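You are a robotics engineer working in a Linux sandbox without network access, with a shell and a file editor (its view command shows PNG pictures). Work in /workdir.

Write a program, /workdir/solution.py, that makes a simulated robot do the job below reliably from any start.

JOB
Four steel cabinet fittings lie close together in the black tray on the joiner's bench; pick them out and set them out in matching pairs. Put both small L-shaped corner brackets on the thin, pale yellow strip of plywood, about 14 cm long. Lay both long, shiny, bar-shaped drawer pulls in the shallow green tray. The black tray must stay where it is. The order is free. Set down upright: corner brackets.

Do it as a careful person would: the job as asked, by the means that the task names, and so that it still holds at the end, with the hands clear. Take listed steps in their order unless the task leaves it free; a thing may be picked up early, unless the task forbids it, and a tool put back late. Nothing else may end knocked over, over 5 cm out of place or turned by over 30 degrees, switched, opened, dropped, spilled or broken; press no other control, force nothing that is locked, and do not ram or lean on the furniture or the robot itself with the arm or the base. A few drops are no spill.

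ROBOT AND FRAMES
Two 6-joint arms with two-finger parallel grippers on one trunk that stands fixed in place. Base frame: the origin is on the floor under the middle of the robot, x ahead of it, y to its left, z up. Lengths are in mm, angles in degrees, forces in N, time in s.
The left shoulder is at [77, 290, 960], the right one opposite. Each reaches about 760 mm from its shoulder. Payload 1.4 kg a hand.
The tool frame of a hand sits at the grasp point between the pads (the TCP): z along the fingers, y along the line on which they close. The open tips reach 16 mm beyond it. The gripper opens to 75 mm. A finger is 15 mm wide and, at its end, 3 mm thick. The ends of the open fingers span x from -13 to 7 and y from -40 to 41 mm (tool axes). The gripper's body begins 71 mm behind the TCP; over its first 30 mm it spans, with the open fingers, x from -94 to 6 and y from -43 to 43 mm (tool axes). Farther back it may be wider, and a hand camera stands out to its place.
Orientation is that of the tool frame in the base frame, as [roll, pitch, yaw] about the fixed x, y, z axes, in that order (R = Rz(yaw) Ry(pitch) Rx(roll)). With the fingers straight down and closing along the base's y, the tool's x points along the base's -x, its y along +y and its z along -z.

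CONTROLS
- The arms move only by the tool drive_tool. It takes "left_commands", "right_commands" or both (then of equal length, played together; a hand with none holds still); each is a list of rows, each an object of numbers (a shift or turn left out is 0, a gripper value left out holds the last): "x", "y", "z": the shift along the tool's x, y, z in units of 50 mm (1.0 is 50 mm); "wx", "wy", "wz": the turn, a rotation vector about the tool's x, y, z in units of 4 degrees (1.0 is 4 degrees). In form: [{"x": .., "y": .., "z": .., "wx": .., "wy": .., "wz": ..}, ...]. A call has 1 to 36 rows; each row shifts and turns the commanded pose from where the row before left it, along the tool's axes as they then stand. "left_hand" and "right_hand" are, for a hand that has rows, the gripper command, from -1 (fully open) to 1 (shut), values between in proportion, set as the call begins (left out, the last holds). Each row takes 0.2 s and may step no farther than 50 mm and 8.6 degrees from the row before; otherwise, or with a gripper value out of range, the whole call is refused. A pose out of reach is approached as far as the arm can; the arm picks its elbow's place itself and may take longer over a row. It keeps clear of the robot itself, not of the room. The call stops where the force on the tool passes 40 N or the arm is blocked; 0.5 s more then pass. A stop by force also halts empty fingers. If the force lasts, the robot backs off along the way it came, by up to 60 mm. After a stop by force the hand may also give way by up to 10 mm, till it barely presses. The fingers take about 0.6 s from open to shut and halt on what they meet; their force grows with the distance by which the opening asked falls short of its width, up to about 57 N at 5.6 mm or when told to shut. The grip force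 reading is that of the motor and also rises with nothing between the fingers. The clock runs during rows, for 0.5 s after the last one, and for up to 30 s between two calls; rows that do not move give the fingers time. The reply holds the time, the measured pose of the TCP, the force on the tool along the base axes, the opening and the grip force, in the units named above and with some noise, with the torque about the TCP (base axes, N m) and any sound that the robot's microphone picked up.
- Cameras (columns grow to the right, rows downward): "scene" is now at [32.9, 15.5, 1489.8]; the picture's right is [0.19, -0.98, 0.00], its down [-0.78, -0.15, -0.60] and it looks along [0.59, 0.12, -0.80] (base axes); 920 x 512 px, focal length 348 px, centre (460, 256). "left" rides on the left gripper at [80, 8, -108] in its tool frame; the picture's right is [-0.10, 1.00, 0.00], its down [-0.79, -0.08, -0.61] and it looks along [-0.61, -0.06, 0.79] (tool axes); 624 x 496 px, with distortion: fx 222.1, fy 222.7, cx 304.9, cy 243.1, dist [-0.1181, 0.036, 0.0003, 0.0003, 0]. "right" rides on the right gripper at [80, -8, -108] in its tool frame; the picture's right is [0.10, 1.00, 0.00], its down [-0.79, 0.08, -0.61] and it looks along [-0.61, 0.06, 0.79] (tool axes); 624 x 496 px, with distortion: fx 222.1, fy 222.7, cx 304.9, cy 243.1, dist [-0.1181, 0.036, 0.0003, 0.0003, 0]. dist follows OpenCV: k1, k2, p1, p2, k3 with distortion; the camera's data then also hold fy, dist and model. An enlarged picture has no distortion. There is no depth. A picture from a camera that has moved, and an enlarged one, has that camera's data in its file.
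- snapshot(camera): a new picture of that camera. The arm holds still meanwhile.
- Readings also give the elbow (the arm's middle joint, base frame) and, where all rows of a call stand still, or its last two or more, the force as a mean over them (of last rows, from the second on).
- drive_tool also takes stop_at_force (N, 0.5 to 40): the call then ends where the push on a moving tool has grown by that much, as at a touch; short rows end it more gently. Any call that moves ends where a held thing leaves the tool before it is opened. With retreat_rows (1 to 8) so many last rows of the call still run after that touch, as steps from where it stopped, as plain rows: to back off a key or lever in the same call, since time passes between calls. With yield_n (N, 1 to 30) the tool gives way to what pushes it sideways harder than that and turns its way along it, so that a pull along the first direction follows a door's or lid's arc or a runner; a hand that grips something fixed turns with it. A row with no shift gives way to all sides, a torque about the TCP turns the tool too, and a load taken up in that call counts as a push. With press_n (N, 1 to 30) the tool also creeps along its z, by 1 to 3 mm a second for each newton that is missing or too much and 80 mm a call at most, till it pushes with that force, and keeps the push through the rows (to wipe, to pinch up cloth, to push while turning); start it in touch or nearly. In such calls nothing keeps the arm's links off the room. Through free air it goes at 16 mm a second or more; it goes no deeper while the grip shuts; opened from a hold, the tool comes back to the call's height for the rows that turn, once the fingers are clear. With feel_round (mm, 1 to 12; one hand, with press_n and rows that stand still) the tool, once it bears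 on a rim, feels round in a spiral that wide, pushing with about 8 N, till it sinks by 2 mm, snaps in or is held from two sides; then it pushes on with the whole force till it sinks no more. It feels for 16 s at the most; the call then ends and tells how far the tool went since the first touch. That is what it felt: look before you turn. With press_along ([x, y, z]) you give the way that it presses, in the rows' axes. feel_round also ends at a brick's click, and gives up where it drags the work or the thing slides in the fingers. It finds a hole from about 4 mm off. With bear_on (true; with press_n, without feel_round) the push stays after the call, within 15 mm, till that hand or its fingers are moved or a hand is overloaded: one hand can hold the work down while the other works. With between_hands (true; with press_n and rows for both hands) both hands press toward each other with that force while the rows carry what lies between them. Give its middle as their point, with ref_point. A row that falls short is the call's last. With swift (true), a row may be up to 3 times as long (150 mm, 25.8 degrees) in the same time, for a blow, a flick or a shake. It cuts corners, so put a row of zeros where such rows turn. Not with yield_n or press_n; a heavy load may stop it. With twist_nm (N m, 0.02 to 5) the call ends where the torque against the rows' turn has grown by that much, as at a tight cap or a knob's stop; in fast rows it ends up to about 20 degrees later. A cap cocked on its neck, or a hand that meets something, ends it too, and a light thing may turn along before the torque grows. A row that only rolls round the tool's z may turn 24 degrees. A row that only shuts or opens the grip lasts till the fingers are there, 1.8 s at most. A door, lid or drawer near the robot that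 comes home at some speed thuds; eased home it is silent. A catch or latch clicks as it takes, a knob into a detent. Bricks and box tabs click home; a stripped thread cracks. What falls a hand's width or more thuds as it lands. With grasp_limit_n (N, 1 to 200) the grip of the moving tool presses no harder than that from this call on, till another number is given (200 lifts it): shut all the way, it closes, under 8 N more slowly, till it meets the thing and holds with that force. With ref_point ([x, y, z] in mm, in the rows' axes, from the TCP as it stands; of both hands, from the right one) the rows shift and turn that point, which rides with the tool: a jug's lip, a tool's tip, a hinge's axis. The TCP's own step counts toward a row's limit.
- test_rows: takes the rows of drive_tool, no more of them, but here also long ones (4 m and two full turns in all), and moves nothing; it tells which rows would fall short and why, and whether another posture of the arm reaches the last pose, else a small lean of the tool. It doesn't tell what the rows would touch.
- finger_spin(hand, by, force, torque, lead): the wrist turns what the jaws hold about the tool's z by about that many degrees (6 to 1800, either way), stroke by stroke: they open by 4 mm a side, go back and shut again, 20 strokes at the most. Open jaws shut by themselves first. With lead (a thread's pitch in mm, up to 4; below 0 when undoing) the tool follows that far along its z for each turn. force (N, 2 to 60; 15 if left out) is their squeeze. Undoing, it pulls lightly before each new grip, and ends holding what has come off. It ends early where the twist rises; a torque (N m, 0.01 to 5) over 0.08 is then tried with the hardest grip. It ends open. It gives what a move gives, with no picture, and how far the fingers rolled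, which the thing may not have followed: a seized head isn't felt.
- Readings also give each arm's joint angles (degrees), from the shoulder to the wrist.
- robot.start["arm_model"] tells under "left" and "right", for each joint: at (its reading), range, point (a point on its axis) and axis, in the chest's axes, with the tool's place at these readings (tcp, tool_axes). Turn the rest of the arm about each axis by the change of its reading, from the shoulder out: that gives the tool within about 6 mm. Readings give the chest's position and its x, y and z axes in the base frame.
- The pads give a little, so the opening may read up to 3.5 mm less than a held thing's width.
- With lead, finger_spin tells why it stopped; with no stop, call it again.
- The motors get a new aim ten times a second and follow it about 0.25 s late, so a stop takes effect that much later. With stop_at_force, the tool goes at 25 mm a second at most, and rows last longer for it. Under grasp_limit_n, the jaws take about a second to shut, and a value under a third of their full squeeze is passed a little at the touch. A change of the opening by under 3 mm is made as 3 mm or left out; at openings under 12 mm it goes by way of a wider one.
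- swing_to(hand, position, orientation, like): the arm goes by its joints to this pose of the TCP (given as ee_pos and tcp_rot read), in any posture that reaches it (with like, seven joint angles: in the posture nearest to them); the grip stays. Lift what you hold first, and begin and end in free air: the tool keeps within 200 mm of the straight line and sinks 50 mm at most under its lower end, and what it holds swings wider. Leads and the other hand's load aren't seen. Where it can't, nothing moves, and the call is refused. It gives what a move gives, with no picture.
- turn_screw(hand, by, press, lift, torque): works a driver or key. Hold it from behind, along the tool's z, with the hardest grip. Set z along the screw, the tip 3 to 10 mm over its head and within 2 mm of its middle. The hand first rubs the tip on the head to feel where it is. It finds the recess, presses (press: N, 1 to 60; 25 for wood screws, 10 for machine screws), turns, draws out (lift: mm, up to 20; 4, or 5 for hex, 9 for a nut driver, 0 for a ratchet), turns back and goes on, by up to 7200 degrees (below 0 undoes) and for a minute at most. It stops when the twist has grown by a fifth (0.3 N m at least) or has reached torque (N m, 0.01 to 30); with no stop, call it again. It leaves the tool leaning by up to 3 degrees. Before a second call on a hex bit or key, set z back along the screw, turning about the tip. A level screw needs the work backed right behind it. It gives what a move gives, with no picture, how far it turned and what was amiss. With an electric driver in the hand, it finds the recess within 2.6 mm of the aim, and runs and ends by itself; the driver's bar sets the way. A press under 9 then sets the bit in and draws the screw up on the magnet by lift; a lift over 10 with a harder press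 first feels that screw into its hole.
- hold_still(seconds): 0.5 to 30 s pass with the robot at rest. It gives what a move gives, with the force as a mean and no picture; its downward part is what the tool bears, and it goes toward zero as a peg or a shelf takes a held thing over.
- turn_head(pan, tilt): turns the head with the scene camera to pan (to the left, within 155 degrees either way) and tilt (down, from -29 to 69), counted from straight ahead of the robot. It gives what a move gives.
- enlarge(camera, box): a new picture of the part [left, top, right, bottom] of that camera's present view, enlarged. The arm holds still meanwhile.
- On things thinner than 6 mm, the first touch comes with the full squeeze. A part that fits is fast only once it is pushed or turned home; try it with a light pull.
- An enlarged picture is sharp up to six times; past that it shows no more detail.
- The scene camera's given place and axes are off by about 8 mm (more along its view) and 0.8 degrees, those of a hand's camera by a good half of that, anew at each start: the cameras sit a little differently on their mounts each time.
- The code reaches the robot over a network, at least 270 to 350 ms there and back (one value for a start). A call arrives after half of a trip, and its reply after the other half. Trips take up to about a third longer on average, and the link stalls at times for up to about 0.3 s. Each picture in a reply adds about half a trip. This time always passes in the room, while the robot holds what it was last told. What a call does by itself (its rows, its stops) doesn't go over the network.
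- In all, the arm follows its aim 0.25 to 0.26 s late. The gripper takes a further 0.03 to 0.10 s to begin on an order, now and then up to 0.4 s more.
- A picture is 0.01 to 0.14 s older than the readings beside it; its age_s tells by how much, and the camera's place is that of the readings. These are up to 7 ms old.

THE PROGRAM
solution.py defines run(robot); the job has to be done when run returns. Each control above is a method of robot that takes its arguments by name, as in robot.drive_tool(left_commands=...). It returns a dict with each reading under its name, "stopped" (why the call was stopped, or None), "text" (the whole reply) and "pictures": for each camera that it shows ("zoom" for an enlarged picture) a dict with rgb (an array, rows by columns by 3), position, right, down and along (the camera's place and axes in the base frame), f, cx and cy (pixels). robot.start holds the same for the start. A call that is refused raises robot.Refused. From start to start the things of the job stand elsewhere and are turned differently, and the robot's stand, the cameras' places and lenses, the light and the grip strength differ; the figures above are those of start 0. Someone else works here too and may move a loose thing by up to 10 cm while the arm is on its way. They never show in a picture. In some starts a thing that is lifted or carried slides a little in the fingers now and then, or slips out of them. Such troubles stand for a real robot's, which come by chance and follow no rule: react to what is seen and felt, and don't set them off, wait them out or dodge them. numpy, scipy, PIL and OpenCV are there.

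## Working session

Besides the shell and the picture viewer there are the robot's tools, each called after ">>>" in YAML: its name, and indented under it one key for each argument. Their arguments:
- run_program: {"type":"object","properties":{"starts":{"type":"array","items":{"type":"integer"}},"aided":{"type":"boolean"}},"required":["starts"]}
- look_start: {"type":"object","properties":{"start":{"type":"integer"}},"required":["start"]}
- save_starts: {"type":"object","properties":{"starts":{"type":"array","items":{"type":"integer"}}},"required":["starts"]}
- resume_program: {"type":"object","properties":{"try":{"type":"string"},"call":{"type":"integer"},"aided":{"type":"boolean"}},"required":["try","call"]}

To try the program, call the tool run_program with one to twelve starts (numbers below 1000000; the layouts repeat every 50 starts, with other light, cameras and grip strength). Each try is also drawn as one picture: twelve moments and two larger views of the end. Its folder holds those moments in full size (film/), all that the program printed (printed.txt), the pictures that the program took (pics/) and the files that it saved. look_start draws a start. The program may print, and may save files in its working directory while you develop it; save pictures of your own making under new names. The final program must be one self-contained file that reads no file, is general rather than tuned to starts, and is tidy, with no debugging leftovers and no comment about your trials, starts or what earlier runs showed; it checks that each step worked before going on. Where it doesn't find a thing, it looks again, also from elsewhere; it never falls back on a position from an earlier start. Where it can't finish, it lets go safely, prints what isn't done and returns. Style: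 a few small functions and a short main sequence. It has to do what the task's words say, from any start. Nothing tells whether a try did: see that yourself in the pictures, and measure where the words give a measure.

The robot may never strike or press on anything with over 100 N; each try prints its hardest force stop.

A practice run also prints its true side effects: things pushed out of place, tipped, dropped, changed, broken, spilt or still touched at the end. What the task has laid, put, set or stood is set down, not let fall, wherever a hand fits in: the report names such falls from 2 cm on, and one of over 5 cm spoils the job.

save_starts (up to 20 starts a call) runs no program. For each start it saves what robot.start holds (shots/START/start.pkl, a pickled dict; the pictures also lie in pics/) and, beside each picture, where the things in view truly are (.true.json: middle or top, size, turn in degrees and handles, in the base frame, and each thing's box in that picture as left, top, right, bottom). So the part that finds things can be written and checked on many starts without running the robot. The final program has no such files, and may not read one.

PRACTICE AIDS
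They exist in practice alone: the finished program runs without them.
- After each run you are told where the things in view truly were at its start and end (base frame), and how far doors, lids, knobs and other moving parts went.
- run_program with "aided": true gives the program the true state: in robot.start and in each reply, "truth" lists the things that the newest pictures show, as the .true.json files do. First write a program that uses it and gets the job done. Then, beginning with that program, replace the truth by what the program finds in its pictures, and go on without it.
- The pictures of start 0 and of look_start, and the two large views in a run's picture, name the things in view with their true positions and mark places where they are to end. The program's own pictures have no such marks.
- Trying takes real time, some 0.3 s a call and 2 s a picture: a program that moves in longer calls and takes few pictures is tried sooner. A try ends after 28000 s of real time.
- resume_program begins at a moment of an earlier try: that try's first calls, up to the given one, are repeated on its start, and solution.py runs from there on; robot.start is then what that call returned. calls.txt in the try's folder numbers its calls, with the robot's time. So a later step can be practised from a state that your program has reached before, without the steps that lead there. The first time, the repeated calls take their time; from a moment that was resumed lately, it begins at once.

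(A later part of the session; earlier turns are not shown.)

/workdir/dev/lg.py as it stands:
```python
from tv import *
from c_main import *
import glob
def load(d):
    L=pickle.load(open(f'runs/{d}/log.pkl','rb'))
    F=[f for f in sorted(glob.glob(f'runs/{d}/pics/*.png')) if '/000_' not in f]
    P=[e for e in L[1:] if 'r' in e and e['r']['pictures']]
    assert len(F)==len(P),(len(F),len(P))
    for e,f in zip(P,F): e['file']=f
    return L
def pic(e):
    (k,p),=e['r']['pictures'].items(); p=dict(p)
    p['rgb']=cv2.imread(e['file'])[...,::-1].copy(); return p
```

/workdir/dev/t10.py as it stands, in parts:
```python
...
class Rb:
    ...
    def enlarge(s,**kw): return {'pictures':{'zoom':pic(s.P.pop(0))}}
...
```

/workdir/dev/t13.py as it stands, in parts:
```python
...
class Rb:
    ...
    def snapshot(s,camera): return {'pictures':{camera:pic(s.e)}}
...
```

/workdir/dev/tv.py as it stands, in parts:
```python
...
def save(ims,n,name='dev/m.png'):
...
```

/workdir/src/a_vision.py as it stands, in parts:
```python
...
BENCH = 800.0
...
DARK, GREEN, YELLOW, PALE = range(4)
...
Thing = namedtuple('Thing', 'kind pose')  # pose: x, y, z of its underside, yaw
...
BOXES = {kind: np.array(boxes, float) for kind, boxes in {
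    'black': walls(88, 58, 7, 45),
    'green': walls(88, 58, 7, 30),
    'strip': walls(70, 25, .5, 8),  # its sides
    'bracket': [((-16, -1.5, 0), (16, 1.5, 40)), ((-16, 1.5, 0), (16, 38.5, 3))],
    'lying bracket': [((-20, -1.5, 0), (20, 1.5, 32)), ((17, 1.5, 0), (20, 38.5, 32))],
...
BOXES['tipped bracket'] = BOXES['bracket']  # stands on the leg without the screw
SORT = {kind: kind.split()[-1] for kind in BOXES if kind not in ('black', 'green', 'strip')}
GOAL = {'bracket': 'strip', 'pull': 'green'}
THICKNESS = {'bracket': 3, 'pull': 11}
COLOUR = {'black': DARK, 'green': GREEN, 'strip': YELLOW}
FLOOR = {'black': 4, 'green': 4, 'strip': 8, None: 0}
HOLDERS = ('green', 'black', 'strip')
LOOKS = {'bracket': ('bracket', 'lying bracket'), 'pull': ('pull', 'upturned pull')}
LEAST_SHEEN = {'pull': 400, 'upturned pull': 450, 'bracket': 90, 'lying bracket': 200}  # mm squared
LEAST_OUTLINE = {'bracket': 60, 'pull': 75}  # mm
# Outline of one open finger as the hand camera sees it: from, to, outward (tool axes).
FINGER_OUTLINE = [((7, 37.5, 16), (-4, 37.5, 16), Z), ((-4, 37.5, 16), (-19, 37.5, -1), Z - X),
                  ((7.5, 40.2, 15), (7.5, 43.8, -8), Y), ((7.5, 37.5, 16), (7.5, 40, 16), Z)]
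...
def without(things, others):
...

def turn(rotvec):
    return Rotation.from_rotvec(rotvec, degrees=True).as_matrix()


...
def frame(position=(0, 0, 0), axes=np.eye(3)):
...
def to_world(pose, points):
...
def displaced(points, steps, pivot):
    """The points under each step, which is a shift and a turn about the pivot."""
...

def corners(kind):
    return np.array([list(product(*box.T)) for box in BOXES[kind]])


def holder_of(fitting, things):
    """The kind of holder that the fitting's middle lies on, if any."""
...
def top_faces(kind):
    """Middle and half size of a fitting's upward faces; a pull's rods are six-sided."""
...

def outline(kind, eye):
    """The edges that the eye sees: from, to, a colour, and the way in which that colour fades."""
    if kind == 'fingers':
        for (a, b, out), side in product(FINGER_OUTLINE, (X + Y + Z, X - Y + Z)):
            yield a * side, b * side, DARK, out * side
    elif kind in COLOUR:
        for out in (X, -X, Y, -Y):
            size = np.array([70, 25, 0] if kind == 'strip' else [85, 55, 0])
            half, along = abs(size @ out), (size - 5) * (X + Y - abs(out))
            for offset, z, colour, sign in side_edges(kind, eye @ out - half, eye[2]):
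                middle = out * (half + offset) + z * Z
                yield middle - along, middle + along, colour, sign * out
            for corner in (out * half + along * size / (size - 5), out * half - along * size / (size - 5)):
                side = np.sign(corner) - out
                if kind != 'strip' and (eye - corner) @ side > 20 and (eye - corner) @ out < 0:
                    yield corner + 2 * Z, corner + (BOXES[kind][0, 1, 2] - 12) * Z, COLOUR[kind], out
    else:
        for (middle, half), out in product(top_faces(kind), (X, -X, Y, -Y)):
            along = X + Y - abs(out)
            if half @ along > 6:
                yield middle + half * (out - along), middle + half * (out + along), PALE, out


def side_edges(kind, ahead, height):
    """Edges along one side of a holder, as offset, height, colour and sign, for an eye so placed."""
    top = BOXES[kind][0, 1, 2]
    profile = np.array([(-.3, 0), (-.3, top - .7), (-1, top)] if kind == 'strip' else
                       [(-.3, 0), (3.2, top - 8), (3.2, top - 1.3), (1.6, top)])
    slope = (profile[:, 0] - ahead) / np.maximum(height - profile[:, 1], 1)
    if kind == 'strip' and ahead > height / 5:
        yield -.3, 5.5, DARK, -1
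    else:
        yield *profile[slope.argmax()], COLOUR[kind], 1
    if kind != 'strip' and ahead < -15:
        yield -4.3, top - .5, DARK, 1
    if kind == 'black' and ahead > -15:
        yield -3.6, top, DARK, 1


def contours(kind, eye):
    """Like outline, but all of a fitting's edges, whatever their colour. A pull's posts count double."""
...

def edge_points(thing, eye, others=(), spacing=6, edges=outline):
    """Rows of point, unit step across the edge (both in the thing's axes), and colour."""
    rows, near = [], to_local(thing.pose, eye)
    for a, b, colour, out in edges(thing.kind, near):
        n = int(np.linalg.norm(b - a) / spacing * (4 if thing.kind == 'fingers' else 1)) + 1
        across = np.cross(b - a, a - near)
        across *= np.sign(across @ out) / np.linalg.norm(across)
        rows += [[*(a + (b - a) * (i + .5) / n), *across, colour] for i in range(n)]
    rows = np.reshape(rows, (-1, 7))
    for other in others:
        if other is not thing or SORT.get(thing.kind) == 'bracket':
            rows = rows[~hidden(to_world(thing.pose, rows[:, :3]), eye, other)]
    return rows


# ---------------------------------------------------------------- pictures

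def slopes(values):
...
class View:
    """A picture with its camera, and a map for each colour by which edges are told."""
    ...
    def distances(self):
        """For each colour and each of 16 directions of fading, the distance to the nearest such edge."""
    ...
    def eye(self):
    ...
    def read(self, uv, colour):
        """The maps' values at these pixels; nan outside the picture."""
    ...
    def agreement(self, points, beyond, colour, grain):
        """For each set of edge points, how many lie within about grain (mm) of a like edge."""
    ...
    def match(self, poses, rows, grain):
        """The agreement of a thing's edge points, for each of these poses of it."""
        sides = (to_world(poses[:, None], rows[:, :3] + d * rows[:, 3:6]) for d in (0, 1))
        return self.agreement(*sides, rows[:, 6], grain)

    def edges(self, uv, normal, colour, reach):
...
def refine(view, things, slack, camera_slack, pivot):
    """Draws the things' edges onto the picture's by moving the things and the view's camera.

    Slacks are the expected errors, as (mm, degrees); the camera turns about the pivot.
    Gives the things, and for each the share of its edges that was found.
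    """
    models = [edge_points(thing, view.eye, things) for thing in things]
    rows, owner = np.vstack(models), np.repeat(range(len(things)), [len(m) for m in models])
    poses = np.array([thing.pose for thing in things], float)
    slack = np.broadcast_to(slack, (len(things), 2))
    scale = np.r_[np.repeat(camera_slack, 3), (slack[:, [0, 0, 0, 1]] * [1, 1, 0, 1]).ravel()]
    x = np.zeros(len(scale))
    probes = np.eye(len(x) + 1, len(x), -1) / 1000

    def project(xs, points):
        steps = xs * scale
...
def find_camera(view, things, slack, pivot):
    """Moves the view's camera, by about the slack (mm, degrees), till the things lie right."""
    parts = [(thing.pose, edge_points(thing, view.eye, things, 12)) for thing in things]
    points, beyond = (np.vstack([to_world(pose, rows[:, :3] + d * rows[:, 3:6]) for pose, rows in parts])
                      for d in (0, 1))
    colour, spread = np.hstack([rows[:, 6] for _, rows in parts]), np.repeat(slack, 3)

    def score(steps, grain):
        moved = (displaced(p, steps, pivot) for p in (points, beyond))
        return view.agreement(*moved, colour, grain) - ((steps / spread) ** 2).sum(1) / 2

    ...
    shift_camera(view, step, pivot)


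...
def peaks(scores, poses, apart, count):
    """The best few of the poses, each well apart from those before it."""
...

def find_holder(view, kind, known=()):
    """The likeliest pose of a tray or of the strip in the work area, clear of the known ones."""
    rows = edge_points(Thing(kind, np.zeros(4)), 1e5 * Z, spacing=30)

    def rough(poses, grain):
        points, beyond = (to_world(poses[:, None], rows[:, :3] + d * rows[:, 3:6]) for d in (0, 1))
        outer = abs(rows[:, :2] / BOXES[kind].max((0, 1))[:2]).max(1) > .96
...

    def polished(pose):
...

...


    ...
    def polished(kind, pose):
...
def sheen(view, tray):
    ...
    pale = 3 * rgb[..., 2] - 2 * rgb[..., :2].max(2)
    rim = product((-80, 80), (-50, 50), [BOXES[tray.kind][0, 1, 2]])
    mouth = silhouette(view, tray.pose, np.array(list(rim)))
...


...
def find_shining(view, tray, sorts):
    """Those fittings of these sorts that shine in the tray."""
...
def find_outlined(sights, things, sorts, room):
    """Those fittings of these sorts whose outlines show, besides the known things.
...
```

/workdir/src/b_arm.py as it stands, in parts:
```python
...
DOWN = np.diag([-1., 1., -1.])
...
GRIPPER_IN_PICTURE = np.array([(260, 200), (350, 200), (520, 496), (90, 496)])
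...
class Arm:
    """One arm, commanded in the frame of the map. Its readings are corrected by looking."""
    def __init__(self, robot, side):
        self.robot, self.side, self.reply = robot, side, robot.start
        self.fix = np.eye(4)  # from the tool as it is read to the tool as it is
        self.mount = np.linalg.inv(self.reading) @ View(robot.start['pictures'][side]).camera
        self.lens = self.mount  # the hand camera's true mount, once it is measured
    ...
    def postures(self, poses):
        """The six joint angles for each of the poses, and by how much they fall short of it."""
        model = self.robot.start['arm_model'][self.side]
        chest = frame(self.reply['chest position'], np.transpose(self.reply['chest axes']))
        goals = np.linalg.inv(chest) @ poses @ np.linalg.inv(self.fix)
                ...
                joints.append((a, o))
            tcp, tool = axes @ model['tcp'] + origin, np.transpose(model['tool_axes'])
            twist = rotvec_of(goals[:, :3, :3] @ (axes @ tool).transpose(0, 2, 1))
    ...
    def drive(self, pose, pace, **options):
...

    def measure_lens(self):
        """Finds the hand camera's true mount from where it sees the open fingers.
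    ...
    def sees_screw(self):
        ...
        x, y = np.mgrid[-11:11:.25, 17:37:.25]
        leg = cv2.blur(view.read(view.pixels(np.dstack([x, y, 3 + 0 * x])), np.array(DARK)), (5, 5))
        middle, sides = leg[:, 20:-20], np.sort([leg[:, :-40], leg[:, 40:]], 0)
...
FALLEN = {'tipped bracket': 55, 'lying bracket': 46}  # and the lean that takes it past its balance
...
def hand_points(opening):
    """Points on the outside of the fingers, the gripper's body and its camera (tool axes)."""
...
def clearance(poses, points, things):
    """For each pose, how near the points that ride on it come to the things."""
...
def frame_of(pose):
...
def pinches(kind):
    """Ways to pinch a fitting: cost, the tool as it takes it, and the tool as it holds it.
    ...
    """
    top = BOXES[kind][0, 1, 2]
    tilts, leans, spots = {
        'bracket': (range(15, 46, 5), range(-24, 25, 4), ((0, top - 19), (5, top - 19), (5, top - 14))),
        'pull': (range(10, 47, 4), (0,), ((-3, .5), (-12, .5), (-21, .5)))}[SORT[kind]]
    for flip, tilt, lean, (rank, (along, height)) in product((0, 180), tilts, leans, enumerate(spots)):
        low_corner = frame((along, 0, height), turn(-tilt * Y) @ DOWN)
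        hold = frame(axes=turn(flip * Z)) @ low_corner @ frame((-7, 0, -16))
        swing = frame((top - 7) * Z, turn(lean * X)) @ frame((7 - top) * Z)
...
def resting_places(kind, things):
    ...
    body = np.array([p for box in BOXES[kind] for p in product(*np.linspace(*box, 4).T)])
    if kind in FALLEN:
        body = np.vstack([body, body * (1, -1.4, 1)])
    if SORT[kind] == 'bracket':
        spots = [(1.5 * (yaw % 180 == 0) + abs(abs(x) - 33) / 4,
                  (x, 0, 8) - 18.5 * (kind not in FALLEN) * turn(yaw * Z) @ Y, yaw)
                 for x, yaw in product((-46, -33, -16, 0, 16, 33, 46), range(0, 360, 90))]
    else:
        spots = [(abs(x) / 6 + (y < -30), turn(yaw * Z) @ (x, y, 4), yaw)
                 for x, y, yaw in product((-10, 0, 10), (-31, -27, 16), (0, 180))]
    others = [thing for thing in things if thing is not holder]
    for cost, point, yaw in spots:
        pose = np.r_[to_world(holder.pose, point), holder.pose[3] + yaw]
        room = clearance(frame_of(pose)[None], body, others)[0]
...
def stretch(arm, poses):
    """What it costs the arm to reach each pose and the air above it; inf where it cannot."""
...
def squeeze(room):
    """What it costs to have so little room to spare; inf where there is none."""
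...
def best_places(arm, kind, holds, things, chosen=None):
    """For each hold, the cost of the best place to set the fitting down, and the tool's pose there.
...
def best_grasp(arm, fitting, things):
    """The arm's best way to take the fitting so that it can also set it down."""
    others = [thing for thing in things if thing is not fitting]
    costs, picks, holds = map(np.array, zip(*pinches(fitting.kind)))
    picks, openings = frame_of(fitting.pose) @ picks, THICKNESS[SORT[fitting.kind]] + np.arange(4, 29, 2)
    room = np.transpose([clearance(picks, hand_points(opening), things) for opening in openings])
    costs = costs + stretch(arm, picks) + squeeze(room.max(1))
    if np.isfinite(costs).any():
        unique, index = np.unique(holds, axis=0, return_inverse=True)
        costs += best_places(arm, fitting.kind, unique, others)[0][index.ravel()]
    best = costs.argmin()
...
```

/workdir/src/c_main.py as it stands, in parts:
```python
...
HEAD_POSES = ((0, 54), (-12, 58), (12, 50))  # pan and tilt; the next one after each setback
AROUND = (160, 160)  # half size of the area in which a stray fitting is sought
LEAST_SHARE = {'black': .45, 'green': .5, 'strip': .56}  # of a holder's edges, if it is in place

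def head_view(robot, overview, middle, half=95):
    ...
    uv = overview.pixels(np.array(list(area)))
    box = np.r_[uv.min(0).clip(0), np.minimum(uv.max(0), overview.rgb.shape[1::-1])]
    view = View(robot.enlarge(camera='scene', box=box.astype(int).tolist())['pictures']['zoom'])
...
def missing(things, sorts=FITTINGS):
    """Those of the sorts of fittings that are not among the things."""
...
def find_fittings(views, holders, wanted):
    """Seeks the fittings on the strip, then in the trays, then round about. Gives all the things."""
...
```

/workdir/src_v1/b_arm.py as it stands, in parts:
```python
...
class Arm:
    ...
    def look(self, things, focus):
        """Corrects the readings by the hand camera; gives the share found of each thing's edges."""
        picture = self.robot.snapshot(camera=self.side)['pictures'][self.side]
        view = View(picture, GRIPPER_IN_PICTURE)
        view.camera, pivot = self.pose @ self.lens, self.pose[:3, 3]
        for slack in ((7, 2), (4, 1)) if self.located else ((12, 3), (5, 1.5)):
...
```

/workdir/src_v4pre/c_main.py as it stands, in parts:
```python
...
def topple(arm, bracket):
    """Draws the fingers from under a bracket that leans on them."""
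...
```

>>> run_program:
  starts: [700415,700436]
  aided: true

```text
start 700415: the program ran to its end; ended at 477 s after 222 calls; force stops 0; side effects: none; picture: runs/024_start700415/film.png
truly, at the start (base frame, mm): corner bracket middle [496.0, -43.0, 824.0], turned 0.0 degrees; plywood shim middle [509.0, -200.0, 804.0], turned -89.0 degrees; corner bracket middle [556.0, -43.0, 824.0], turned 0.0 degrees; steel drawer pull middle [530.0, -10.0, 809.0], turned 0.0 degrees; kit tray top [540.0, 120.0, 804.0], turned 0.0 degrees; steel drawer pull middle [535.0, 24.0, 809.0], turned 0.0 degrees; kit tray middle [540.0, 120.0, 815.0], turned 0.0 degrees; screw tray middle [540.0, -10.0, 822.0], turned 0.0 degrees; ash caul middle [610.0, 250.0, 817.0], turned -5.0 degrees
truly, at the end (base frame, mm): corner bracket middle [501.0, -50.0, 824.0], turned 1.0 degrees; plywood shim middle [509.0, -200.0, 804.0], turned -89.0 degrees; corner bracket middle [512.0, -234.0, 828.0], turned -88.0 degrees; steel drawer pull middle [530.0, -1.0, 809.0], turned 11.0 degrees; kit tray top [540.0, 120.0, 804.0], turned 0.0 degrees; steel drawer pull middle [542.0, 148.0, 809.0], turned 0.0 degrees; ash caul middle [610.0, 250.0, 817.0], turned -5.0 degrees; kit tray middle [540.0, 120.0, 815.0], turned 0.0 degrees; bed slat middle [694.0, 420.0, 848.0], turned -4.0 degrees; bed slat middle [705.0, 370.0, 820.0], turned -4.0 degrees; mitred rail middle [654.0, -613.0, 822.0], turned 33.0 degrees
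r bracket 4; screw 0.41 Setback: [put back].
(bracket 69) l pull 4; (bracket 71) r bracket 4; screw 0.51 l pull 4; Setback: [forced].
Setback: [forced].
Setback: [forced].
Setback: [forced].
Setback: [forced].
Setback: [forced].
Setback: [forced].
Setback: [forced].
Not set down in its place: pull, bracket
cpu 175 s

start 700436: the program ran to its end; ended at 444 s after 211 calls; force stops 0; side effects: bracket a tipped; picture: runs/024_start700436/film.png
truly, at the start (base frame, mm): corner bracket middle [546.0, -43.0, 824.0], turned 0.0 degrees; plywood shim middle [547.0, -231.0, 804.0], turned 178.0 degrees; corner bracket middle [606.0, -43.0, 824.0], turned 0.0 degrees; steel drawer pull middle [580.0, -10.0, 809.0], turned 0.0 degrees; kit tray top [696.0, 119.0, 804.0], turned 178.0 degrees; steel drawer pull middle [585.0, 24.0, 809.0], turned 0.0 degrees; screw tray middle [590.0, -10.0, 822.0], turned 0.0 degrees; ash caul middle [660.0, 250.0, 817.0], turned -5.0 degrees; kit tray middle [696.0, 119.0, 815.0], turned 178.0 degrees
truly, at the end (base frame, mm): corner bracket middle [550.0, -14.0, 820.0], turned -3.0 degrees; plywood shim middle [547.0, -231.0, 804.0], turned 178.0 degrees; corner bracket middle [515.0, -230.0, 828.0], turned -92.0 degrees; steel drawer pull middle [696.0, 146.0, 809.0], turned -1.0 degrees; kit tray top [696.0, 119.0, 804.0], turned 178.0 degrees; steel drawer pull middle [585.0, 25.0, 809.0], turned 0.0 degrees; ash caul middle [660.0, 250.0, 817.0], turned -5.0 degrees
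r bracket 4; screw 0.44 Setback: [put back].
r bracket 4; screw 0.39 (bracket 97) l pull 4; r bracket 4; screw 0.39 Setback: [forced].
Setback: [forced].
(bracket 103) Setback: [forced].
(bracket 102) Setback: [forced].
Setback: [forced].
(bracket 101) Setback: [forced].
(bracket 94) Setback: [forced].
Setback: [forced].
Not set down in its place: pull, bracket
cpu 163 s
```

```bash
cd /workdir && python3 - <<'EOF'
import sys; sys.path.insert(0,'/workdir/dev')
from lg import *
L=load('024_start700436')
print([ (e['tag'],e['pose'][:3,3].round(),Rotation.from_matrix(e['pose'][:3,:3]).as_euler('xyz',degrees=True).round()) for e in L if e['call']=='note'][-2:])
for e in [e for e in L if 'r' in e and 'right_commands' in e['kw']][-16:-3]:
    r=e['r']; s='right'
    print(e['n'],r.get(s+'_ee_pos'),r['right_grip_width'],r.get('stopped'), r['right_contact_force'][2],[(np.round(x['centre']).astype(int).tolist(),round(x['tilt'])) for x in r.get('truth',[]) if 'brack' in x['name'] and x['centre'][1]>-150])
EOF
```

```text
[('shut', array([540., -50., 842.]), array([-175.,   30.,  -88.])), ('lifted', array([540., -49., 901.]), array([-175.,   30.,  -88.]))]
152 [530.6, -42.8, 834.9] 14.1 None 0.3 [([548, -42, 824], 0)]
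153 [529.9, -43.3, 836.2] 1.9 None 0.8 [([549, -43, 826], 5)]
154 [532.7, -43.3, 839.9] 1.9 None -0.7 [([551, -42, 829], 6)]
155 [529.0, -43.8, 840.4] 1.9 None -1.5 [([548, -44, 830], 5)]
156 [530.0, -43.1, 857.8] 1.9 None -1.9 [([549, -43, 847], 5)]
157 [530.5, -42.5, 894.9] 1.9 None -2.1 [([550, -43, 884], 5)]
159 [526.7, -56.9, 952.5] 1.9 None 0.1 [([545, -55, 942], 5)]
160 [302.2, -401.8, 997.5] 1.9 None -0.7 []
203 [541.3, -55.4, 905.4] 1.9 None 0.6 [([561, -57, 896], 7)]
205 [527.8, -46.2, 877.2] 1.9 None 1.8 [([548, -47, 867], 5)]
206 [528.3, -45.3, 876.3] 1.9 None 6.0 [([548, -46, 867], 7)]
207 [528.4, -45.1, 876.6] 1.9 None 0.3 [([549, -46, 867], 7)]
208 [527.8, -44.1, 876.6] 1.9 None -0.2 [([548, -45, 867], 7)]
```

```bash
cd /workdir && python3 dev/build.py final && awk 'length>100{print FILENAME":"FNR": "$0}' src/*.py | grep -v "# DEV$" | cut -d: -f1,2,3- | sed 's/^src\///'; python3 -m pyflakes solution.py 2>&1 | head
```

```text
1073 lines
a_vision.py:142:             for corner in (out * half + along * size / (size - 5), out * half - along * size / (size - 5)):
a_vision.py:145:                     yield corner + 2 * Z, corner + (BOXES[kind][0, 1, 2] - 12) * Z, COLOUR[kind], out
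a_vision.py:154:     """Edges along one side of a holder, as offset, height, colour and sign, for an eye so placed."""
a_vision.py:170:     """Like outline, but all of a fitting's edges, whatever their colour. A pull's posts count double."""
a_vision.py:172:         edges = [(a, b) for a, b in combinations(box, 2) if (a != b).sum() == 1 and abs(a - b).max() > 9]
a_vision.py:211:         stack.append(np.pad((np.minimum(distance, 63.75) * 4).astype(np.uint8), 1, constant_values=255))
a_vision.py:227:         self.maps = np.dstack([-g, 1.5 * np.minimum(g - (r + b) / 2, .3), 2 * yellow, b]).astype(np.float32)
a_vision.py:233:         """For each colour and each of 16 directions of fading, the distance to the nearest such edge."""
a_vision.py:251:         return np.take_along_axis(values, (colour + 0 * uv[..., 0]).astype(int)[..., None], 2)[..., 0]
a_vision.py:258:         u, v = np.moveaxis(uv.round().clip(0, np.subtract(self.maps.shape[1::-1], 1)).astype(int), -1, 0)
a_vision.py:260:         return ((distance < 255) / (1 + (distance / 4 / grain) ** 2 / (du ** 2 + dv ** 2 + 1e-6))).sum(1)
a_vision.py:339:     points, beyond = (np.vstack([to_world(pose, rows[:, :3] + d * rows[:, 3:6]) for pose, rows in parts])
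a_vision.py:353:     return np.stack(np.meshgrid(np.arange(area[0], area[2], step), np.arange(area[1], area[3], step),
a_vision.py:409:     """For each yaw, a grid of poses that keep the fitting within that room (half sizes) of the holder."""
a_vision.py:431:         yield from (polished(kind, pose) for pose in peaks(np.hstack(scores), np.vstack(grids), 10, 10))
b_arm.py:61:         at, axis, point, limits = (np.delete(model[key], 2, 0) for key in ('at', 'axis', 'point', 'range'))
b_arm.py:76:             step = np.linalg.solve(slope @ slope.transpose(0, 2, 1) + 50 * np.eye(6), slope @ miss[..., None])
b_arm.py:112:         pivot = 60 * Z + self.reply['chest position'] + self.robot.start['arm_model'][self.side]['point'][1]
b_arm.py:114:         self.drive(frame(pivot, turn(angle * axis / np.linalg.norm(axis))) @ frame(-pivot) @ self.pose, 12)
b_arm.py:166:             pictures.append(self.robot.enlarge(camera=self.side, box=[210, 160, 400, 310])['pictures']['zoom'])
b_arm.py:177:         view = View(self.robot.snapshot(camera=self.side)['pictures'][self.side], GRIPPER_IN_PICTURE)
b_arm.py:193:         """Whether the held bracket's flat leg shows the screw head, a spot unlike the steel round it."""
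b_arm.py:194:         view = View(self.robot.enlarge(camera=self.side, box=[195, 110, 415, 285])['pictures']['zoom'])
b_arm.py:250:         'bracket': (range(15, 46, 5), range(-24, 25, 4), ((0, top - 19), (5, top - 19), (5, top - 14))),
b_arm.py:252:     for flip, tilt, lean, (rank, (along, height)) in product((0, 180), tilts, leans, enumerate(spots)):
b_arm.py:260:     """Free poses for a fitting on its holder, each with a cost. A fallen one needs room to topple."""
b_arm.py:299:     ways = (0, holds), (3, np.array([frame(rise * Z, turn(-rock * hold[:3, 1])) @ hold for hold in holds]))
b_arm.py:303:                                        for cost, pose in resting_places(kind, things) for extra, tools in ways]))
b_arm.py:305:     costs = costs[:, None] + (stretch(arm, flat) + squeeze(clearance(flat, hand, things))).reshape(len(costs), -1)
b_arm.py:315:     picks, openings = frame_of(fitting.pose) @ picks, THICKNESS[SORT[fitting.kind]] + np.arange(4, 29, 2)
c_main.py:43:     """Seeks the fittings on the strip, then in the trays, then round about. Gives all the things."""
c_main.py:46:     things = holders + find_outlined([strip], holders, brackets, (85, 50)) + find_shining(*green, pulls)
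c_main.py:57:     holders = [refine(view, holders, (2, 1), (4, .2), view.eye)[0][i] for i, view in enumerate(views)]
c_main.py:60:     if missing(things, wanted) and all(holder_of(thing, holders) != 'black' for thing in things[3:]):
c_main.py:61:         spots = [Thing(None, holder.pose + shift) for holder in holders for shift in ((-110, 0, 0, 0), (110, 0, 0, 0))]
c_main.py:100:     if not any(share > LEAST_SHARE[kind] for kind, share in zip(HOLDERS, shares) if holder in (kind, None)):
c_main.py:203:         again = sum(arm is other and np.allclose(fitting.pose[:2], pose[:2], atol=15) for other, pose in tried)
python3.13: No module named pyflakes
```

```bash
cd /workdir && rm -rf src_v4 && cp -r src src_v4 && python3 - <<'EOF'
def sub(path, pairs):
    s=open(path).read()
    for a,b in pairs:
        assert s.count(a)==1,(path,a,s.count(a))
        s=s.replace(a,b)
    open(path,'w').write(s)
s=open('src/a_vision.py').read()
a=s.index("def outline(kind, eye):"); b=s.index("def edge_points(")
s=s[:a]+'''def outline(kind, eye):
    """The edges that the eye sees: from, to, a colour, and the way in which that colour fades."""
    if kind == 'fingers':
        for (a, b, out), side in product(FINGER_OUTLINE, (X + Y + Z, X - Y + Z)):
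            yield a * side, b * side, DARK, out * side
    elif kind in HOLDERS:
        for out in (X, -X, Y, -Y):
            yield from side_outline(kind, eye, out)
    else:
        for (middle, half), out in product(top_faces(kind), (X, -X, Y, -Y)):
            along = X + Y - abs(out)
            if half @ along > 6:
                yield middle + half * (out - along), middle + half * (out + along), PALE, out


def side_outline(kind, eye, out):
    """The outline of the side of a holder that faces that way, with its upright corners."""
    size = np.array([70, 25, 0] if kind == 'strip' else [85, 55, 0])
    foot, way = size * out, X + Y - abs(out)
    ahead = (eye - foot) @ out
    for offset, z, colour, sign in side_edges(kind, ahead, eye[2]):
        middle = foot + offset * out + z * Z
        yield middle - (size - 5) * way, middle + (size - 5) * way, colour, sign * out
    for side in (way, -way):
        corner = foot + size * side
        if kind != 'strip' and ahead < 0 and (eye - corner) @ side > 20:
            yield corner + 2 * Z, corner + (height_of(kind) - 12) * Z, COLOUR[kind], out


def side_edges(kind, ahead, height):
    """A side's level edges as offset, height, colour and sign, for an eye so far ahead and up."""
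    top = height_of(kind)
    profile = np.array([(-.3, 0), (-.3, top - .7), (-1, top)] if kind == 'strip' else
                       [(-.3, 0), (3.2, top - 8), (3.2, top - 1.3), (1.6, top)])
    slope = (profile[:, 0] - ahead) / np.maximum(height - profile[:, 1], 1)
    if kind == 'strip' and ahead > height / 5:
        yield -.3, 5.5, DARK, -1
    else:
        yield *profile[slope.argmax()], COLOUR[kind], 1
    if kind != 'strip' and ahead < -15:
        yield -4.3, top - .5, DARK, 1
    if kind == 'black' and ahead > -15:
        yield -3.6, top, DARK, 1


def contours(kind, eye):
    """Like outline, but all of a fitting's edges, of any colour. A pull's posts count double."""
    for i, box in enumerate(corners(kind)):
        if SORT[kind] == 'pull':
            middle, half = box.mean(0), np.ptp(box, axis=0) / 2
            along = half * (half == half.max())
            across = half.min() * unit(np.cross(along, middle - eye))
            ring = middle + [along + across, along - across, -along - across, across - along]
            edges = list(zip(ring, np.roll(ring, 1, 0))) * (2 if i else 1)
        else:
            edges = [(a, b) for a, b in combinations(box, 2)
                     if (a != b).sum() == 1 and abs(a - b).max() > 9]
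        yield from ((a, b, 0, np.cross(b - a, a - eye)) for a, b in edges)


'''+s[b:]
open('src/a_vision.py','w').write(s)
sub('src/a_vision.py',[
("def turn(rotvec):","def unit(vector):\n    return vector / np.linalg.norm(vector)\n\n\ndef turn(rotvec):"),
("def corners(kind):","def height_of(kind):\n    return BOXES[kind][0, 1, 2]\n\n\ndef corners(kind):"),
("""        across = np.cross(b - a, a - near)
        across *= np.sign(across @ out) / np.linalg.norm(across)
""","""        across = unit(np.cross(b - a, a - near))
        across *= np.sign(across @ out)
"""),
("""# ---------------------------------------------------------------- pictures
""","""def astride(pose, rows):
    \"\"\"The edge points in the world, and the points one step across the edges from them.\"\"\"
    return to_world(pose, rows[:, :3]), to_world(pose, rows[:, :3] + rows[:, 3:6])


# ---------------------------------------------------------------- pictures
"""),
("""        stack.append(np.pad((np.minimum(distance, 63.75) * 4).astype(np.uint8), 1, constant_values=255))
""","""        quarters = (np.minimum(distance, 63.75) * 4).astype(np.uint8)
        stack.append(np.pad(quarters, 1, constant_values=255))
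"""),
("""        self.maps = np.dstack([-g, 1.5 * np.minimum(g - (r + b) / 2, .3), 2 * yellow, b]).astype(np.float32)
""","""        green = np.minimum(g - (r + b) / 2, .3)
        self.maps = np.dstack([-g, 1.5 * green, 2 * yellow, b]).astype(np.float32)
        self.size = np.array(self.rgb.shape[1::-1])
"""),
('''"""For each colour and each of 16 directions of fading, the distance to the nearest such edge."""''','''"""The distances to the edges of each colour, one colour after the other."""'''),
("""        return np.take_along_axis(values, (colour + 0 * uv[..., 0]).astype(int)[..., None], 2)[..., 0]
""","""        layer = np.broadcast_to(colour, uv.shape[:2]).astype(int)
        return np.take_along_axis(values, layer[..., None], 2)[..., 0]
"""),
("""        u, v = np.moveaxis(uv.round().clip(0, np.subtract(self.maps.shape[1::-1], 1)).astype(int), -1, 0)
        distance = self.distances[layer, v, u]
        return ((distance < 255) / (1 + (distance / 4 / grain) ** 2 / (du ** 2 + dv ** 2 + 1e-6))).sum(1)
""","""        u, v = np.moveaxis(uv.round().clip(0, self.size - 1).astype(int), -1, 0)
        quarters = self.distances[layer, v, u]
        miss = (quarters / 4 / grain) ** 2 / (du ** 2 + dv ** 2 + 1e-6)
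        return ((quarters < 255) / (1 + miss)).sum(1)
"""),
("""        sides = (to_world(poses[:, None], rows[:, :3] + d * rows[:, 3:6]) for d in (0, 1))
        return self.agreement(*sides, rows[:, 6], grain)
""","""        return self.agreement(*astride(poses[:, None], rows), rows[:, 6], grain)
"""),
("""    parts = [(thing.pose, edge_points(thing, view.eye, things, 12)) for thing in things]
    points, beyond = (np.vstack([to_world(pose, rows[:, :3] + d * rows[:, 3:6]) for pose, rows in parts])
                      for d in (0, 1))
    colour, spread = np.hstack([rows[:, 6] for _, rows in parts]), np.repeat(slack, 3)
""","""    rows, owner = all_edge_points(things, view.eye, 12)
    sides = astride(np.array([thing.pose for thing in things])[owner], rows)
    spread = np.repeat(slack, 3)
"""),
("""        moved = (displaced(p, steps, pivot) for p in (points, beyond))
        return view.agreement(*moved, colour, grain)""","""        moved = (displaced(points, steps, pivot) for points in sides)
        return view.agreement(*moved, rows[:, 6], grain)"""),
("""    models = [edge_points(thing, view.eye, things) for thing in things]
    rows, owner = np.vstack(models), np.repeat(range(len(things)), [len(m) for m in models])
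""","""    rows, owner = all_edge_points(things, view.eye, 6)
"""),
("def astride(pose, rows):","""def all_edge_points(things, eye, spacing):
    \"\"\"The edge points of all the things, and for each the number of its thing.\"\"\"
    parts = [edge_points(thing, eye, things, spacing) for thing in things]
    return np.vstack(parts), np.repeat(range(len(things)), [len(rows) for rows in parts])


def astride(pose, rows):"""),
("def edge_points(thing, eye, others=(), spacing=6, edges=outline):","def edge_points(thing, eye, others, spacing, edges=outline):"),
("1e5 * Z, spacing=30)","1e5 * Z, (), 30)"),
("points, beyond = (to_world(poses[:, None], rows[:, :3] + d * rows[:, 3:6]) for d in (0, 1))","points, beyond = astride(poses[:, None], rows)"),
("""    return np.stack(np.meshgrid(np.arange(area[0], area[2], step), np.arange(area[1], area[3], step),
                                BENCH, turns), -1).reshape(-1, 4)
""","""    x, y = np.arange(area[0], area[2], step), np.arange(area[1], area[3], step)
    return np.stack(np.meshgrid(x, y, BENCH, turns), -1).reshape(-1, 4)
"""),
('''"""For each yaw, a grid of poses that keep the fitting within that room (half sizes) of the holder."""''','''"""For each yaw, a grid of poses that keep the fitting in that room round the holder."""'''),
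("""        yield from (polished(kind, pose) for pose in peaks(np.hstack(scores), np.vstack(grids), 10, 10))
""","""        for pose in peaks(np.hstack(scores), np.vstack(grids), 10, 10):
            yield polished(kind, pose)
"""),
("[BOXES[tray.kind][0, 1, 2]])","[height_of(tray.kind)])"),
("def find_holder(view, kind, known=()):","def find_holder(view, kind, known):"),
("""SORT = {kind: kind.split()[-1] for kind in BOXES if kind not in ('black', 'green', 'strip')}
""","""HOLDERS = ('green', 'black', 'strip')
SORT = {kind: kind.split()[-1] for kind in BOXES if kind not in HOLDERS}
"""),
("""FLOOR = {'black': 4, 'green': 4, 'strip': 8, None: 0}
HOLDERS = ('green', 'black', 'strip')
""","""FLOOR = {'black': 4, 'green': 4, 'strip': 8, None: 0}  # above the bench
"""),
("""LOOKS = {'bracket': ('bracket', 'lying bracket'), 'pull': ('pull', 'upturned pull')}
LEAST_SHEEN = {'pull': 400, 'upturned pull': 450, 'bracket': 90, 'lying bracket': 200}  # mm squared
LEAST_OUTLINE = {'bracket': 60, 'pull': 75}  # mm
""","""LOOKS = {'bracket': ('bracket', 'lying bracket'), 'pull': ('pull', 'upturned pull')}
# What must show of a fitting: a shining area (mm squared), or a length of outline (mm).
LEAST_SHEEN = {'pull': 400, 'upturned pull': 450, 'bracket': 90, 'lying bracket': 200}
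LEAST_OUTLINE = {'bracket': 60, 'pull': 75}
"""),
])
sub('src/b_arm.py',[
("        self.robot, self.side, self.reply = robot, side, robot.start\n","        self.robot, self.side, self.reply = robot, side, robot.start\n        self.model = robot.start['arm_model'][side]\n"),
("""        model = self.robot.start['arm_model'][self.side]
""",""),
("""        at, axis, point, limits = (np.delete(model[key], 2, 0) for key in ('at', 'axis', 'point', 'range'))
""","""        at, axis, point, limits = (np.delete(self.model[key], 2, 0)  # the third joint is fixed
                                   for key in ('at', 'axis', 'point', 'range'))
"""),
("axes @ model['tcp'] + origin, np.transpose(model['tool_axes'])","axes @ self.model['tcp'] + origin, np.transpose(self.model['tool_axes'])"),
("""            step = np.linalg.solve(slope @ slope.transpose(0, 2, 1) + 50 * np.eye(6), slope @ miss[..., None])
            angles = (angles + np.degrees(step[..., 0]).clip(-20, 20)).clip(low, high)
""","""            damped = slope @ slope.transpose(0, 2, 1) + 50 * np.eye(6)
            step = np.linalg.solve(damped, slope @ miss[..., None])[..., 0]
            angles = (angles + np.degrees(step).clip(-20, 20)).clip(low, high)
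"""),
("""        pivot = 60 * Z + self.reply['chest position'] + self.robot.start['arm_model'][self.side]['point'][1]
        axis = np.cross(self.pose[:3, 3] - pivot, Z)
        self.drive(frame(pivot, turn(angle * axis / np.linalg.norm(axis))) @ frame(-pivot) @ self.pose, 12)
""","""        pivot = 60 * Z + self.reply['chest position'] + self.model['point'][1]
        axis = unit(np.cross(self.pose[:3, 3] - pivot, Z))
        self.drive(frame(pivot, turn(angle * axis)) @ frame(-pivot) @ self.pose, 12)
"""),
("""    def measure_lens(self):""","""    def close_up(self, box):
        return self.robot.enlarge(camera=self.side, box=box)['pictures']['zoom']

    def measure_lens(self):"""),
("pictures.append(self.robot.enlarge(camera=self.side, box=[210, 160, 400, 310])['pictures']['zoom'])","pictures.append(self.close_up([210, 160, 400, 310]))"),
("""        view = View(self.robot.snapshot(camera=self.side)['pictures'][self.side], GRIPPER_IN_PICTURE)
        pivot, fits = self.pose[:3, 3], []
""","""        picture = self.robot.snapshot(camera=self.side)['pictures'][self.side]
        view, pivot, fits = View(picture, GRIPPER_IN_PICTURE), self.pose[:3, 3], []
"""),
('''"""Whether the held bracket's flat leg shows the screw head, a spot unlike the steel round it."""
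        view = View(self.robot.enlarge(camera=self.side, box=[195, 110, 415, 285])['pictures']['zoom'])''','''"""Whether the held bracket's flat leg shows the screw head: a spot unlike the steel."""
        view = View(self.close_up([195, 110, 415, 285]))'''),
("np.array(DARK)), (5, 5))","DARK), (5, 5))"),
("""    top = BOXES[kind][0, 1, 2]
    tilts, leans, spots = {
        'bracket': (range(15, 46, 5), range(-24, 25, 4), ((0, top - 19), (5, top - 19), (5, top - 14))),
        'pull': (range(10, 47, 4), (0,), ((-3, .5), (-12, .5), (-21, .5)))}[SORT[kind]]
    for flip, tilt, lean, (rank, (along, height)) in product((0, 180), tilts, leans, enumerate(spots)):
        low_corner = frame((along, 0, height), turn(-tilt * Y) @ DOWN)
""","""    top = height_of(kind)
    if SORT[kind] == 'bracket':
        tilts, leans = range(15, 46, 5), range(-24, 25, 4)
        spots = (0, 0, top - 19), (5, 0, top - 19), (5, 0, top - 14)
    else:
        tilts, leans = range(10, 47, 4), (0,)
        spots = (-3, 0, .5), (-12, 0, .5), (-21, 0, .5)
    for flip, tilt, lean, (rank, spot) in product((0, 180), tilts, leans, enumerate(spots)):
        low_corner = frame(spot, turn(-tilt * Y) @ DOWN)
"""),
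('''"""Free poses for a fitting on its holder, each with a cost. A fallen one needs room to topple."""''','''"""Poses for a fitting on its holder, each with a cost. A fallen one needs room to topple."""'''),
("""    ways = (0, holds), (3, np.array([frame(rise * Z, turn(-rock * hold[:3, 1])) @ hold for hold in holds]))
    if kind in FALLEN:
        ways = (0, frame(Z, turn(FALLEN[kind] * X)) @ holds), (40, holds)
    costs, poses = map(np.array, zip(*[(cost + extra, frame_of(pose) @ tools)
                                       for cost, pose in resting_places(kind, things) for extra, tools in ways]))
    flat, hand = poses.reshape(-1, 4, 4), hand_points(THICKNESS[SORT[kind]] + 10)
    costs = costs[:, None] + (stretch(arm, flat) + squeeze(clearance(flat, hand, things))).reshape(len(costs), -1)
""","""    if kind in FALLEN:
        ways = (0, frame(Z, turn(FALLEN[kind] * X)) @ holds), (40, holds)
    else:
        rocked = [frame(rise * Z, turn(-rock * hold[:3, 1])) @ hold for hold in holds]
        ways = (0, holds), (3, np.array(rocked))
    options = [(cost + extra, frame_of(pose) @ tools)
               for (cost, pose), (extra, tools) in product(resting_places(kind, things), ways)]
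    costs, poses = map(np.array, zip(*options))
    flat, hand = poses.reshape(-1, 4, 4), hand_points(THICKNESS[SORT[kind]] + 10)
    strain = stretch(arm, flat) + squeeze(clearance(flat, hand, things))
    costs = costs[:, None] + strain.reshape(len(costs), -1)
"""),
("""    others = [thing for thing in things if thing is not holder]
    for cost, point, yaw in spots:
""","""    others = without(things, [holder])
    for cost, point, yaw in spots:
"""),
("""    others = [thing for thing in things if thing is not fitting]
    costs, picks, holds = map(np.array, zip(*pinches(fitting.kind)))
    picks, openings = frame_of(fitting.pose) @ picks, THICKNESS[SORT[fitting.kind]] + np.arange(4, 29, 2)
""","""    costs, picks, holds = map(np.array, zip(*pinches(fitting.kind)))
    picks = frame_of(fitting.pose) @ picks
    openings = THICKNESS[SORT[fitting.kind]] + np.arange(4, 29, 2)
"""),
("unique, others)[0][index.ravel()]","unique, without(things, [fitting]))[0][index.ravel()]"),
])
sub('src/c_main.py',[
("np.minimum(uv.max(0), overview.rgb.shape[1::-1])]","np.minimum(uv.max(0), overview.size)]"),
('''"""Seeks the fittings on the strip, then in the trays, then round about. Gives all the things."""''','''"""Seeks fittings on the strip, then in the trays, then round about. Gives all the things."""'''),
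("""    things = holders + find_outlined([strip], holders, brackets, (85, 50)) + find_shining(*green, pulls)
""","""    things = holders + find_outlined([strip], holders, brackets, ON_STRIP)
    things += find_shining(*green, pulls)
"""),
("AROUND = (160, 160)  # half size of the area in which a stray fitting is sought\n","ON_STRIP, AROUND = (85, 50), (160, 160)  # half sizes of the areas in which fittings are sought\n"),
("""    holders = [refine(view, holders, (2, 1), (4, .2), view.eye)[0][i] for i, view in enumerate(views)]
""","""    holders = [refine(view, holders, (2, 1), (4, .2), view.eye)[0][i]
               for i, view in enumerate(views)]
"""),
("""    if missing(things, wanted) and all(holder_of(thing, holders) != 'black' for thing in things[3:]):
        spots = [Thing(None, holder.pose + shift) for holder in holders for shift in ((-110, 0, 0, 0), (110, 0, 0, 0))]
""","""    emptied = all(holder_of(fitting, holders) != 'black' for fitting in without(things, holders))
    if emptied and missing(things, wanted):
        spots = [Thing(None, holder.pose + (x, 0, 0, 0)) for holder in holders for x in (-110, 110)]
"""),
("""    if not any(share > LEAST_SHARE[kind] for kind, share in zip(HOLDERS, shares) if holder in (kind, None)):
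""","""    in_place = [kind for kind, share in zip(HOLDERS, shares) if share > LEAST_SHARE[kind]]
    if holder not in in_place if holder else not in_place:
"""),
("""        again = sum(arm is other and np.allclose(fitting.pose[:2], pose[:2], atol=15) for other, pose in tried)
""","""        again = sum(np.allclose(fitting.pose[:2], pose[:2], atol=15)
                    for other, pose in tried if other is arm)
"""),
])
sub('src/c_main.py',[("""    in_place = [kind for kind, share in zip(HOLDERS, shares) if share > LEAST_SHARE[kind]]
    if holder not in in_place if holder else not in_place:
""","""    in_place = {kind for kind, share in zip(HOLDERS, shares) if share > LEAST_SHARE[kind]}
    if in_place.isdisjoint([holder] if holder else HOLDERS):
""")])
EOF
python3 dev/build.py final && awk 'length>100{print FILENAME":"FNR": "$0}' solution.py
cat > dev/same.py <<'EOF'
# do the tidied sources compute the same as the ones before?
import sys,pickle,numpy as np,cv2
sys.path.insert(0,sys.argv[1]); import c_main as M, a_vision as A
S=pickle.load(open('dev/set.pkl','rb')); out=[]
def view_of(v):
    p=dict(v['pic']); p['rgb']=cv2.imread(v['file'])[...,::-1].copy(); w=M.View(p); w.camera=v['camera']; return w
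L=pickle.load(open('runs/024_start700415/log.pkl','rb'))
class R: start=dict(L[0]['r'])
R.start['pictures']={k:{**p,'rgb':np.zeros((20,20,3),np.uint8)+9} for k,p in R.start['pictures'].items()}
for s in S[3:300:60]:
    vs=sorted(s['views'],key=lambda v:M.HOLDERS.index(v['holder'][0])); V=[view_of(v) for v in vs]; H=[M.Thing(*v['holder']) for v in vs]
    T=M.find_fittings(V,H,list(M.FITTINGS)); out+=[t.pose for t in T]
    M.find_camera(V[1],T,(4,1),V[1].eye); r=M.refine(V[1],T,(2,1),(4,.2),V[1].eye); out+=[r[1],V[1].camera.ravel()]
    out.append(M.find_holder(V[2],'strip',H[:2]).pose)
    for side in ('left','right'):
        for f in T[3:]: g=M.best_grasp(M.Arm(R,side),f,T); out+=[[g.cost,g.opening],g.pick.ravel()]
np.save(sys.argv[2],np.hstack(out))
EOF
(python3 dev/same.py src_v4 /tmp/a.npy & python3 dev/same.py src /tmp/b.npy; wait); python3 -c "
import numpy as np; a,b=np.load('/tmp/a.npy'),np.load('/tmp/b.npy'); print(a.shape,b.shape,np.nanmax(np.where(a==b,0,abs(a-b))))"
```

```text
1120 lines
solution.py:870:         costs += best_places(arm, fitting.kind, unique, without(things, [fitting]))[0][index.ravel()]
(995,) (995,) 1.1279932543573068e-09<string>:2: RuntimeWarning: invalid value encountered in subtract
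```

```bash
cd /workdir && python3 - <<'EOF'
s=open('src/b_arm.py').read()
a="""        costs += best_places(arm, fitting.kind, unique, without(things, [fitting]))[0][index.ravel()]
"""
assert a in s
s=s.replace(a,"""        placing = best_places(arm, fitting.kind, unique, without(things, [fitting]))[0]
        costs += placing[index.ravel()]
""")
open('src/b_arm.py','w').write(s)
EOF
cat runs/01[7-9]*/printed.txt runs/02*/printed.txt | grep -o "screw [0-9.]*" | awk '{print $2}' | sort -n | tr '\n' ' ' | cut -c1-330; echo; cat runs/01[7-9]*/printed.txt runs/02*/printed.txt | grep -o "screw [0-9.]*" | wc -l; grep -h -o "lens [0-9.]* .*" runs/01[1-9]*/printed.txt runs/02*/printed.txt | sort | head; python3 dev/build.py final; sed -n 1,75p solution.py
```

```text
0.00 0.00 0.00 0.01 0.01 0.01 0.03 0.04 0.25 0.30 0.30 0.30 0.33 0.33 0.34 0.35 0.35 0.36 0.36 0.37 0.37 0.38 0.39 0.39 0.39 0.40 0.40 0.40 0.40 0.41 0.41 0.41 0.41 0.41 0.42 0.42 0.42 0.42 0.42 0.43 0.44 0.44 0.45 0.45 0.46 0.46 0.46 0.47 0.47 0.48 0.48 0.49 0.49 0.49 0.49 0.49 0.50 0.50 0.51 0.51 0.51 0.51 0.51 0.51 0.52 0.52 

119
lens 0.69 [-2.7  5.3 -3.4]
1121 lines
"""Sorts the fittings out of the black tray: brackets onto the strip, pulls into the green tray.

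The head camera maps the bench by fitting models of the things to enlarged pictures. The same
fit, on a hand camera's picture, tells where that hand truly is. Units: mm and degrees.
"""
from collections import Counter, namedtuple
from contextlib import suppress
from copy import copy
from functools import cached_property
from itertools import combinations, product

import cv2
import numpy as np
from scipy.spatial.transform import Rotation

BENCH = 800.0
WORK_AREA = (260, -360, 820, 360)  # x and y from, x and y to
DARK, GREEN, YELLOW, PALE = range(4)
X, Y, Z = np.eye(3)
RANDOM = np.random.default_rng(0)

Thing = namedtuple('Thing', 'kind pose')  # pose: x, y, z of its underside, yaw


def walls(x, y, width, height):
    return [((-x, -y, 0), (width - x, y, height)), ((x - width, -y, 0), (x, y, height)),
            ((-x, -y, 0), (x, width - y, height)), ((-x, y - width, 0), (x, y, height))]


# Each thing as boxes. A fitting's first box runs along x and is where it is pinched.
BOXES = {kind: np.array(boxes, float) for kind, boxes in {
    'black': walls(88, 58, 7, 45),
    'green': walls(88, 58, 7, 30),
    'strip': walls(70, 25, .5, 8),  # its sides
    'bracket': [((-16, -1.5, 0), (16, 1.5, 40)), ((-16, 1.5, 0), (16, 38.5, 3))],
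    'lying bracket': [((-20, -1.5, 0), (20, 1.5, 32)), ((17, 1.5, 0), (20, 38.5, 32))],
    'pull': [((-60, -5.5, 0), (60, 5.5, 10.3)),
             ((-49, 5.5, 0), (-40, 28.5, 9.4)), ((40, 5.5, 0), (49, 28.5, 9.4))],
    'upturned pull': [((-60, -5.5, 0), (60, 5.5, 10.3)),
                      ((-49, -4.5, 10.3), (-40, 4.5, 34)), ((40, -4.5, 10.3), (49, 4.5, 34))],
}.items()}
BOXES['tipped bracket'] = BOXES['bracket']  # stands on the leg without the screw
HOLDERS = ('green', 'black', 'strip')
SORT = {kind: kind.split()[-1] for kind in BOXES if kind not in HOLDERS}
GOAL = {'bracket': 'strip', 'pull': 'green'}
THICKNESS = {'bracket': 3, 'pull': 11}
COLOUR = {'black': DARK, 'green': GREEN, 'strip': YELLOW}
FLOOR = {'black': 4, 'green': 4, 'strip': 8, None: 0}  # above the bench
LOOKS = {'bracket': ('bracket', 'lying bracket'), 'pull': ('pull', 'upturned pull')}
# What must show of a fitting: a shining area (mm squared), or a length of outline (mm).
LEAST_SHEEN = {'pull': 400, 'upturned pull': 450, 'bracket': 90, 'lying bracket': 200}
LEAST_OUTLINE = {'bracket': 60, 'pull': 75}
# Outline of one open finger as the hand camera sees it: from, to, outward (tool axes).
FINGER_OUTLINE = [((7, 37.5, 16), (-4, 37.5, 16), Z), ((-4, 37.5, 16), (-19, 37.5, -1), Z - X),
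                  ((7.5, 40.2, 15), (7.5, 43.8, -8), Y), ((7.5, 37.5, 16), (7.5, 40, 16), Z)]


class Setback(Exception):
    """A step did not work out."""


def highest(scored):
    """Of pairs of a score and a thing, the one with the highest score."""
    return max(scored, key=lambda pair: pair[0])


def without(things, others):
    return [thing for thing in things if not any(thing is other for other in others)]


# ---------------------------------------------------------------- geometry

def unit(vector):
    return vector / np.linalg.norm(vector)
```

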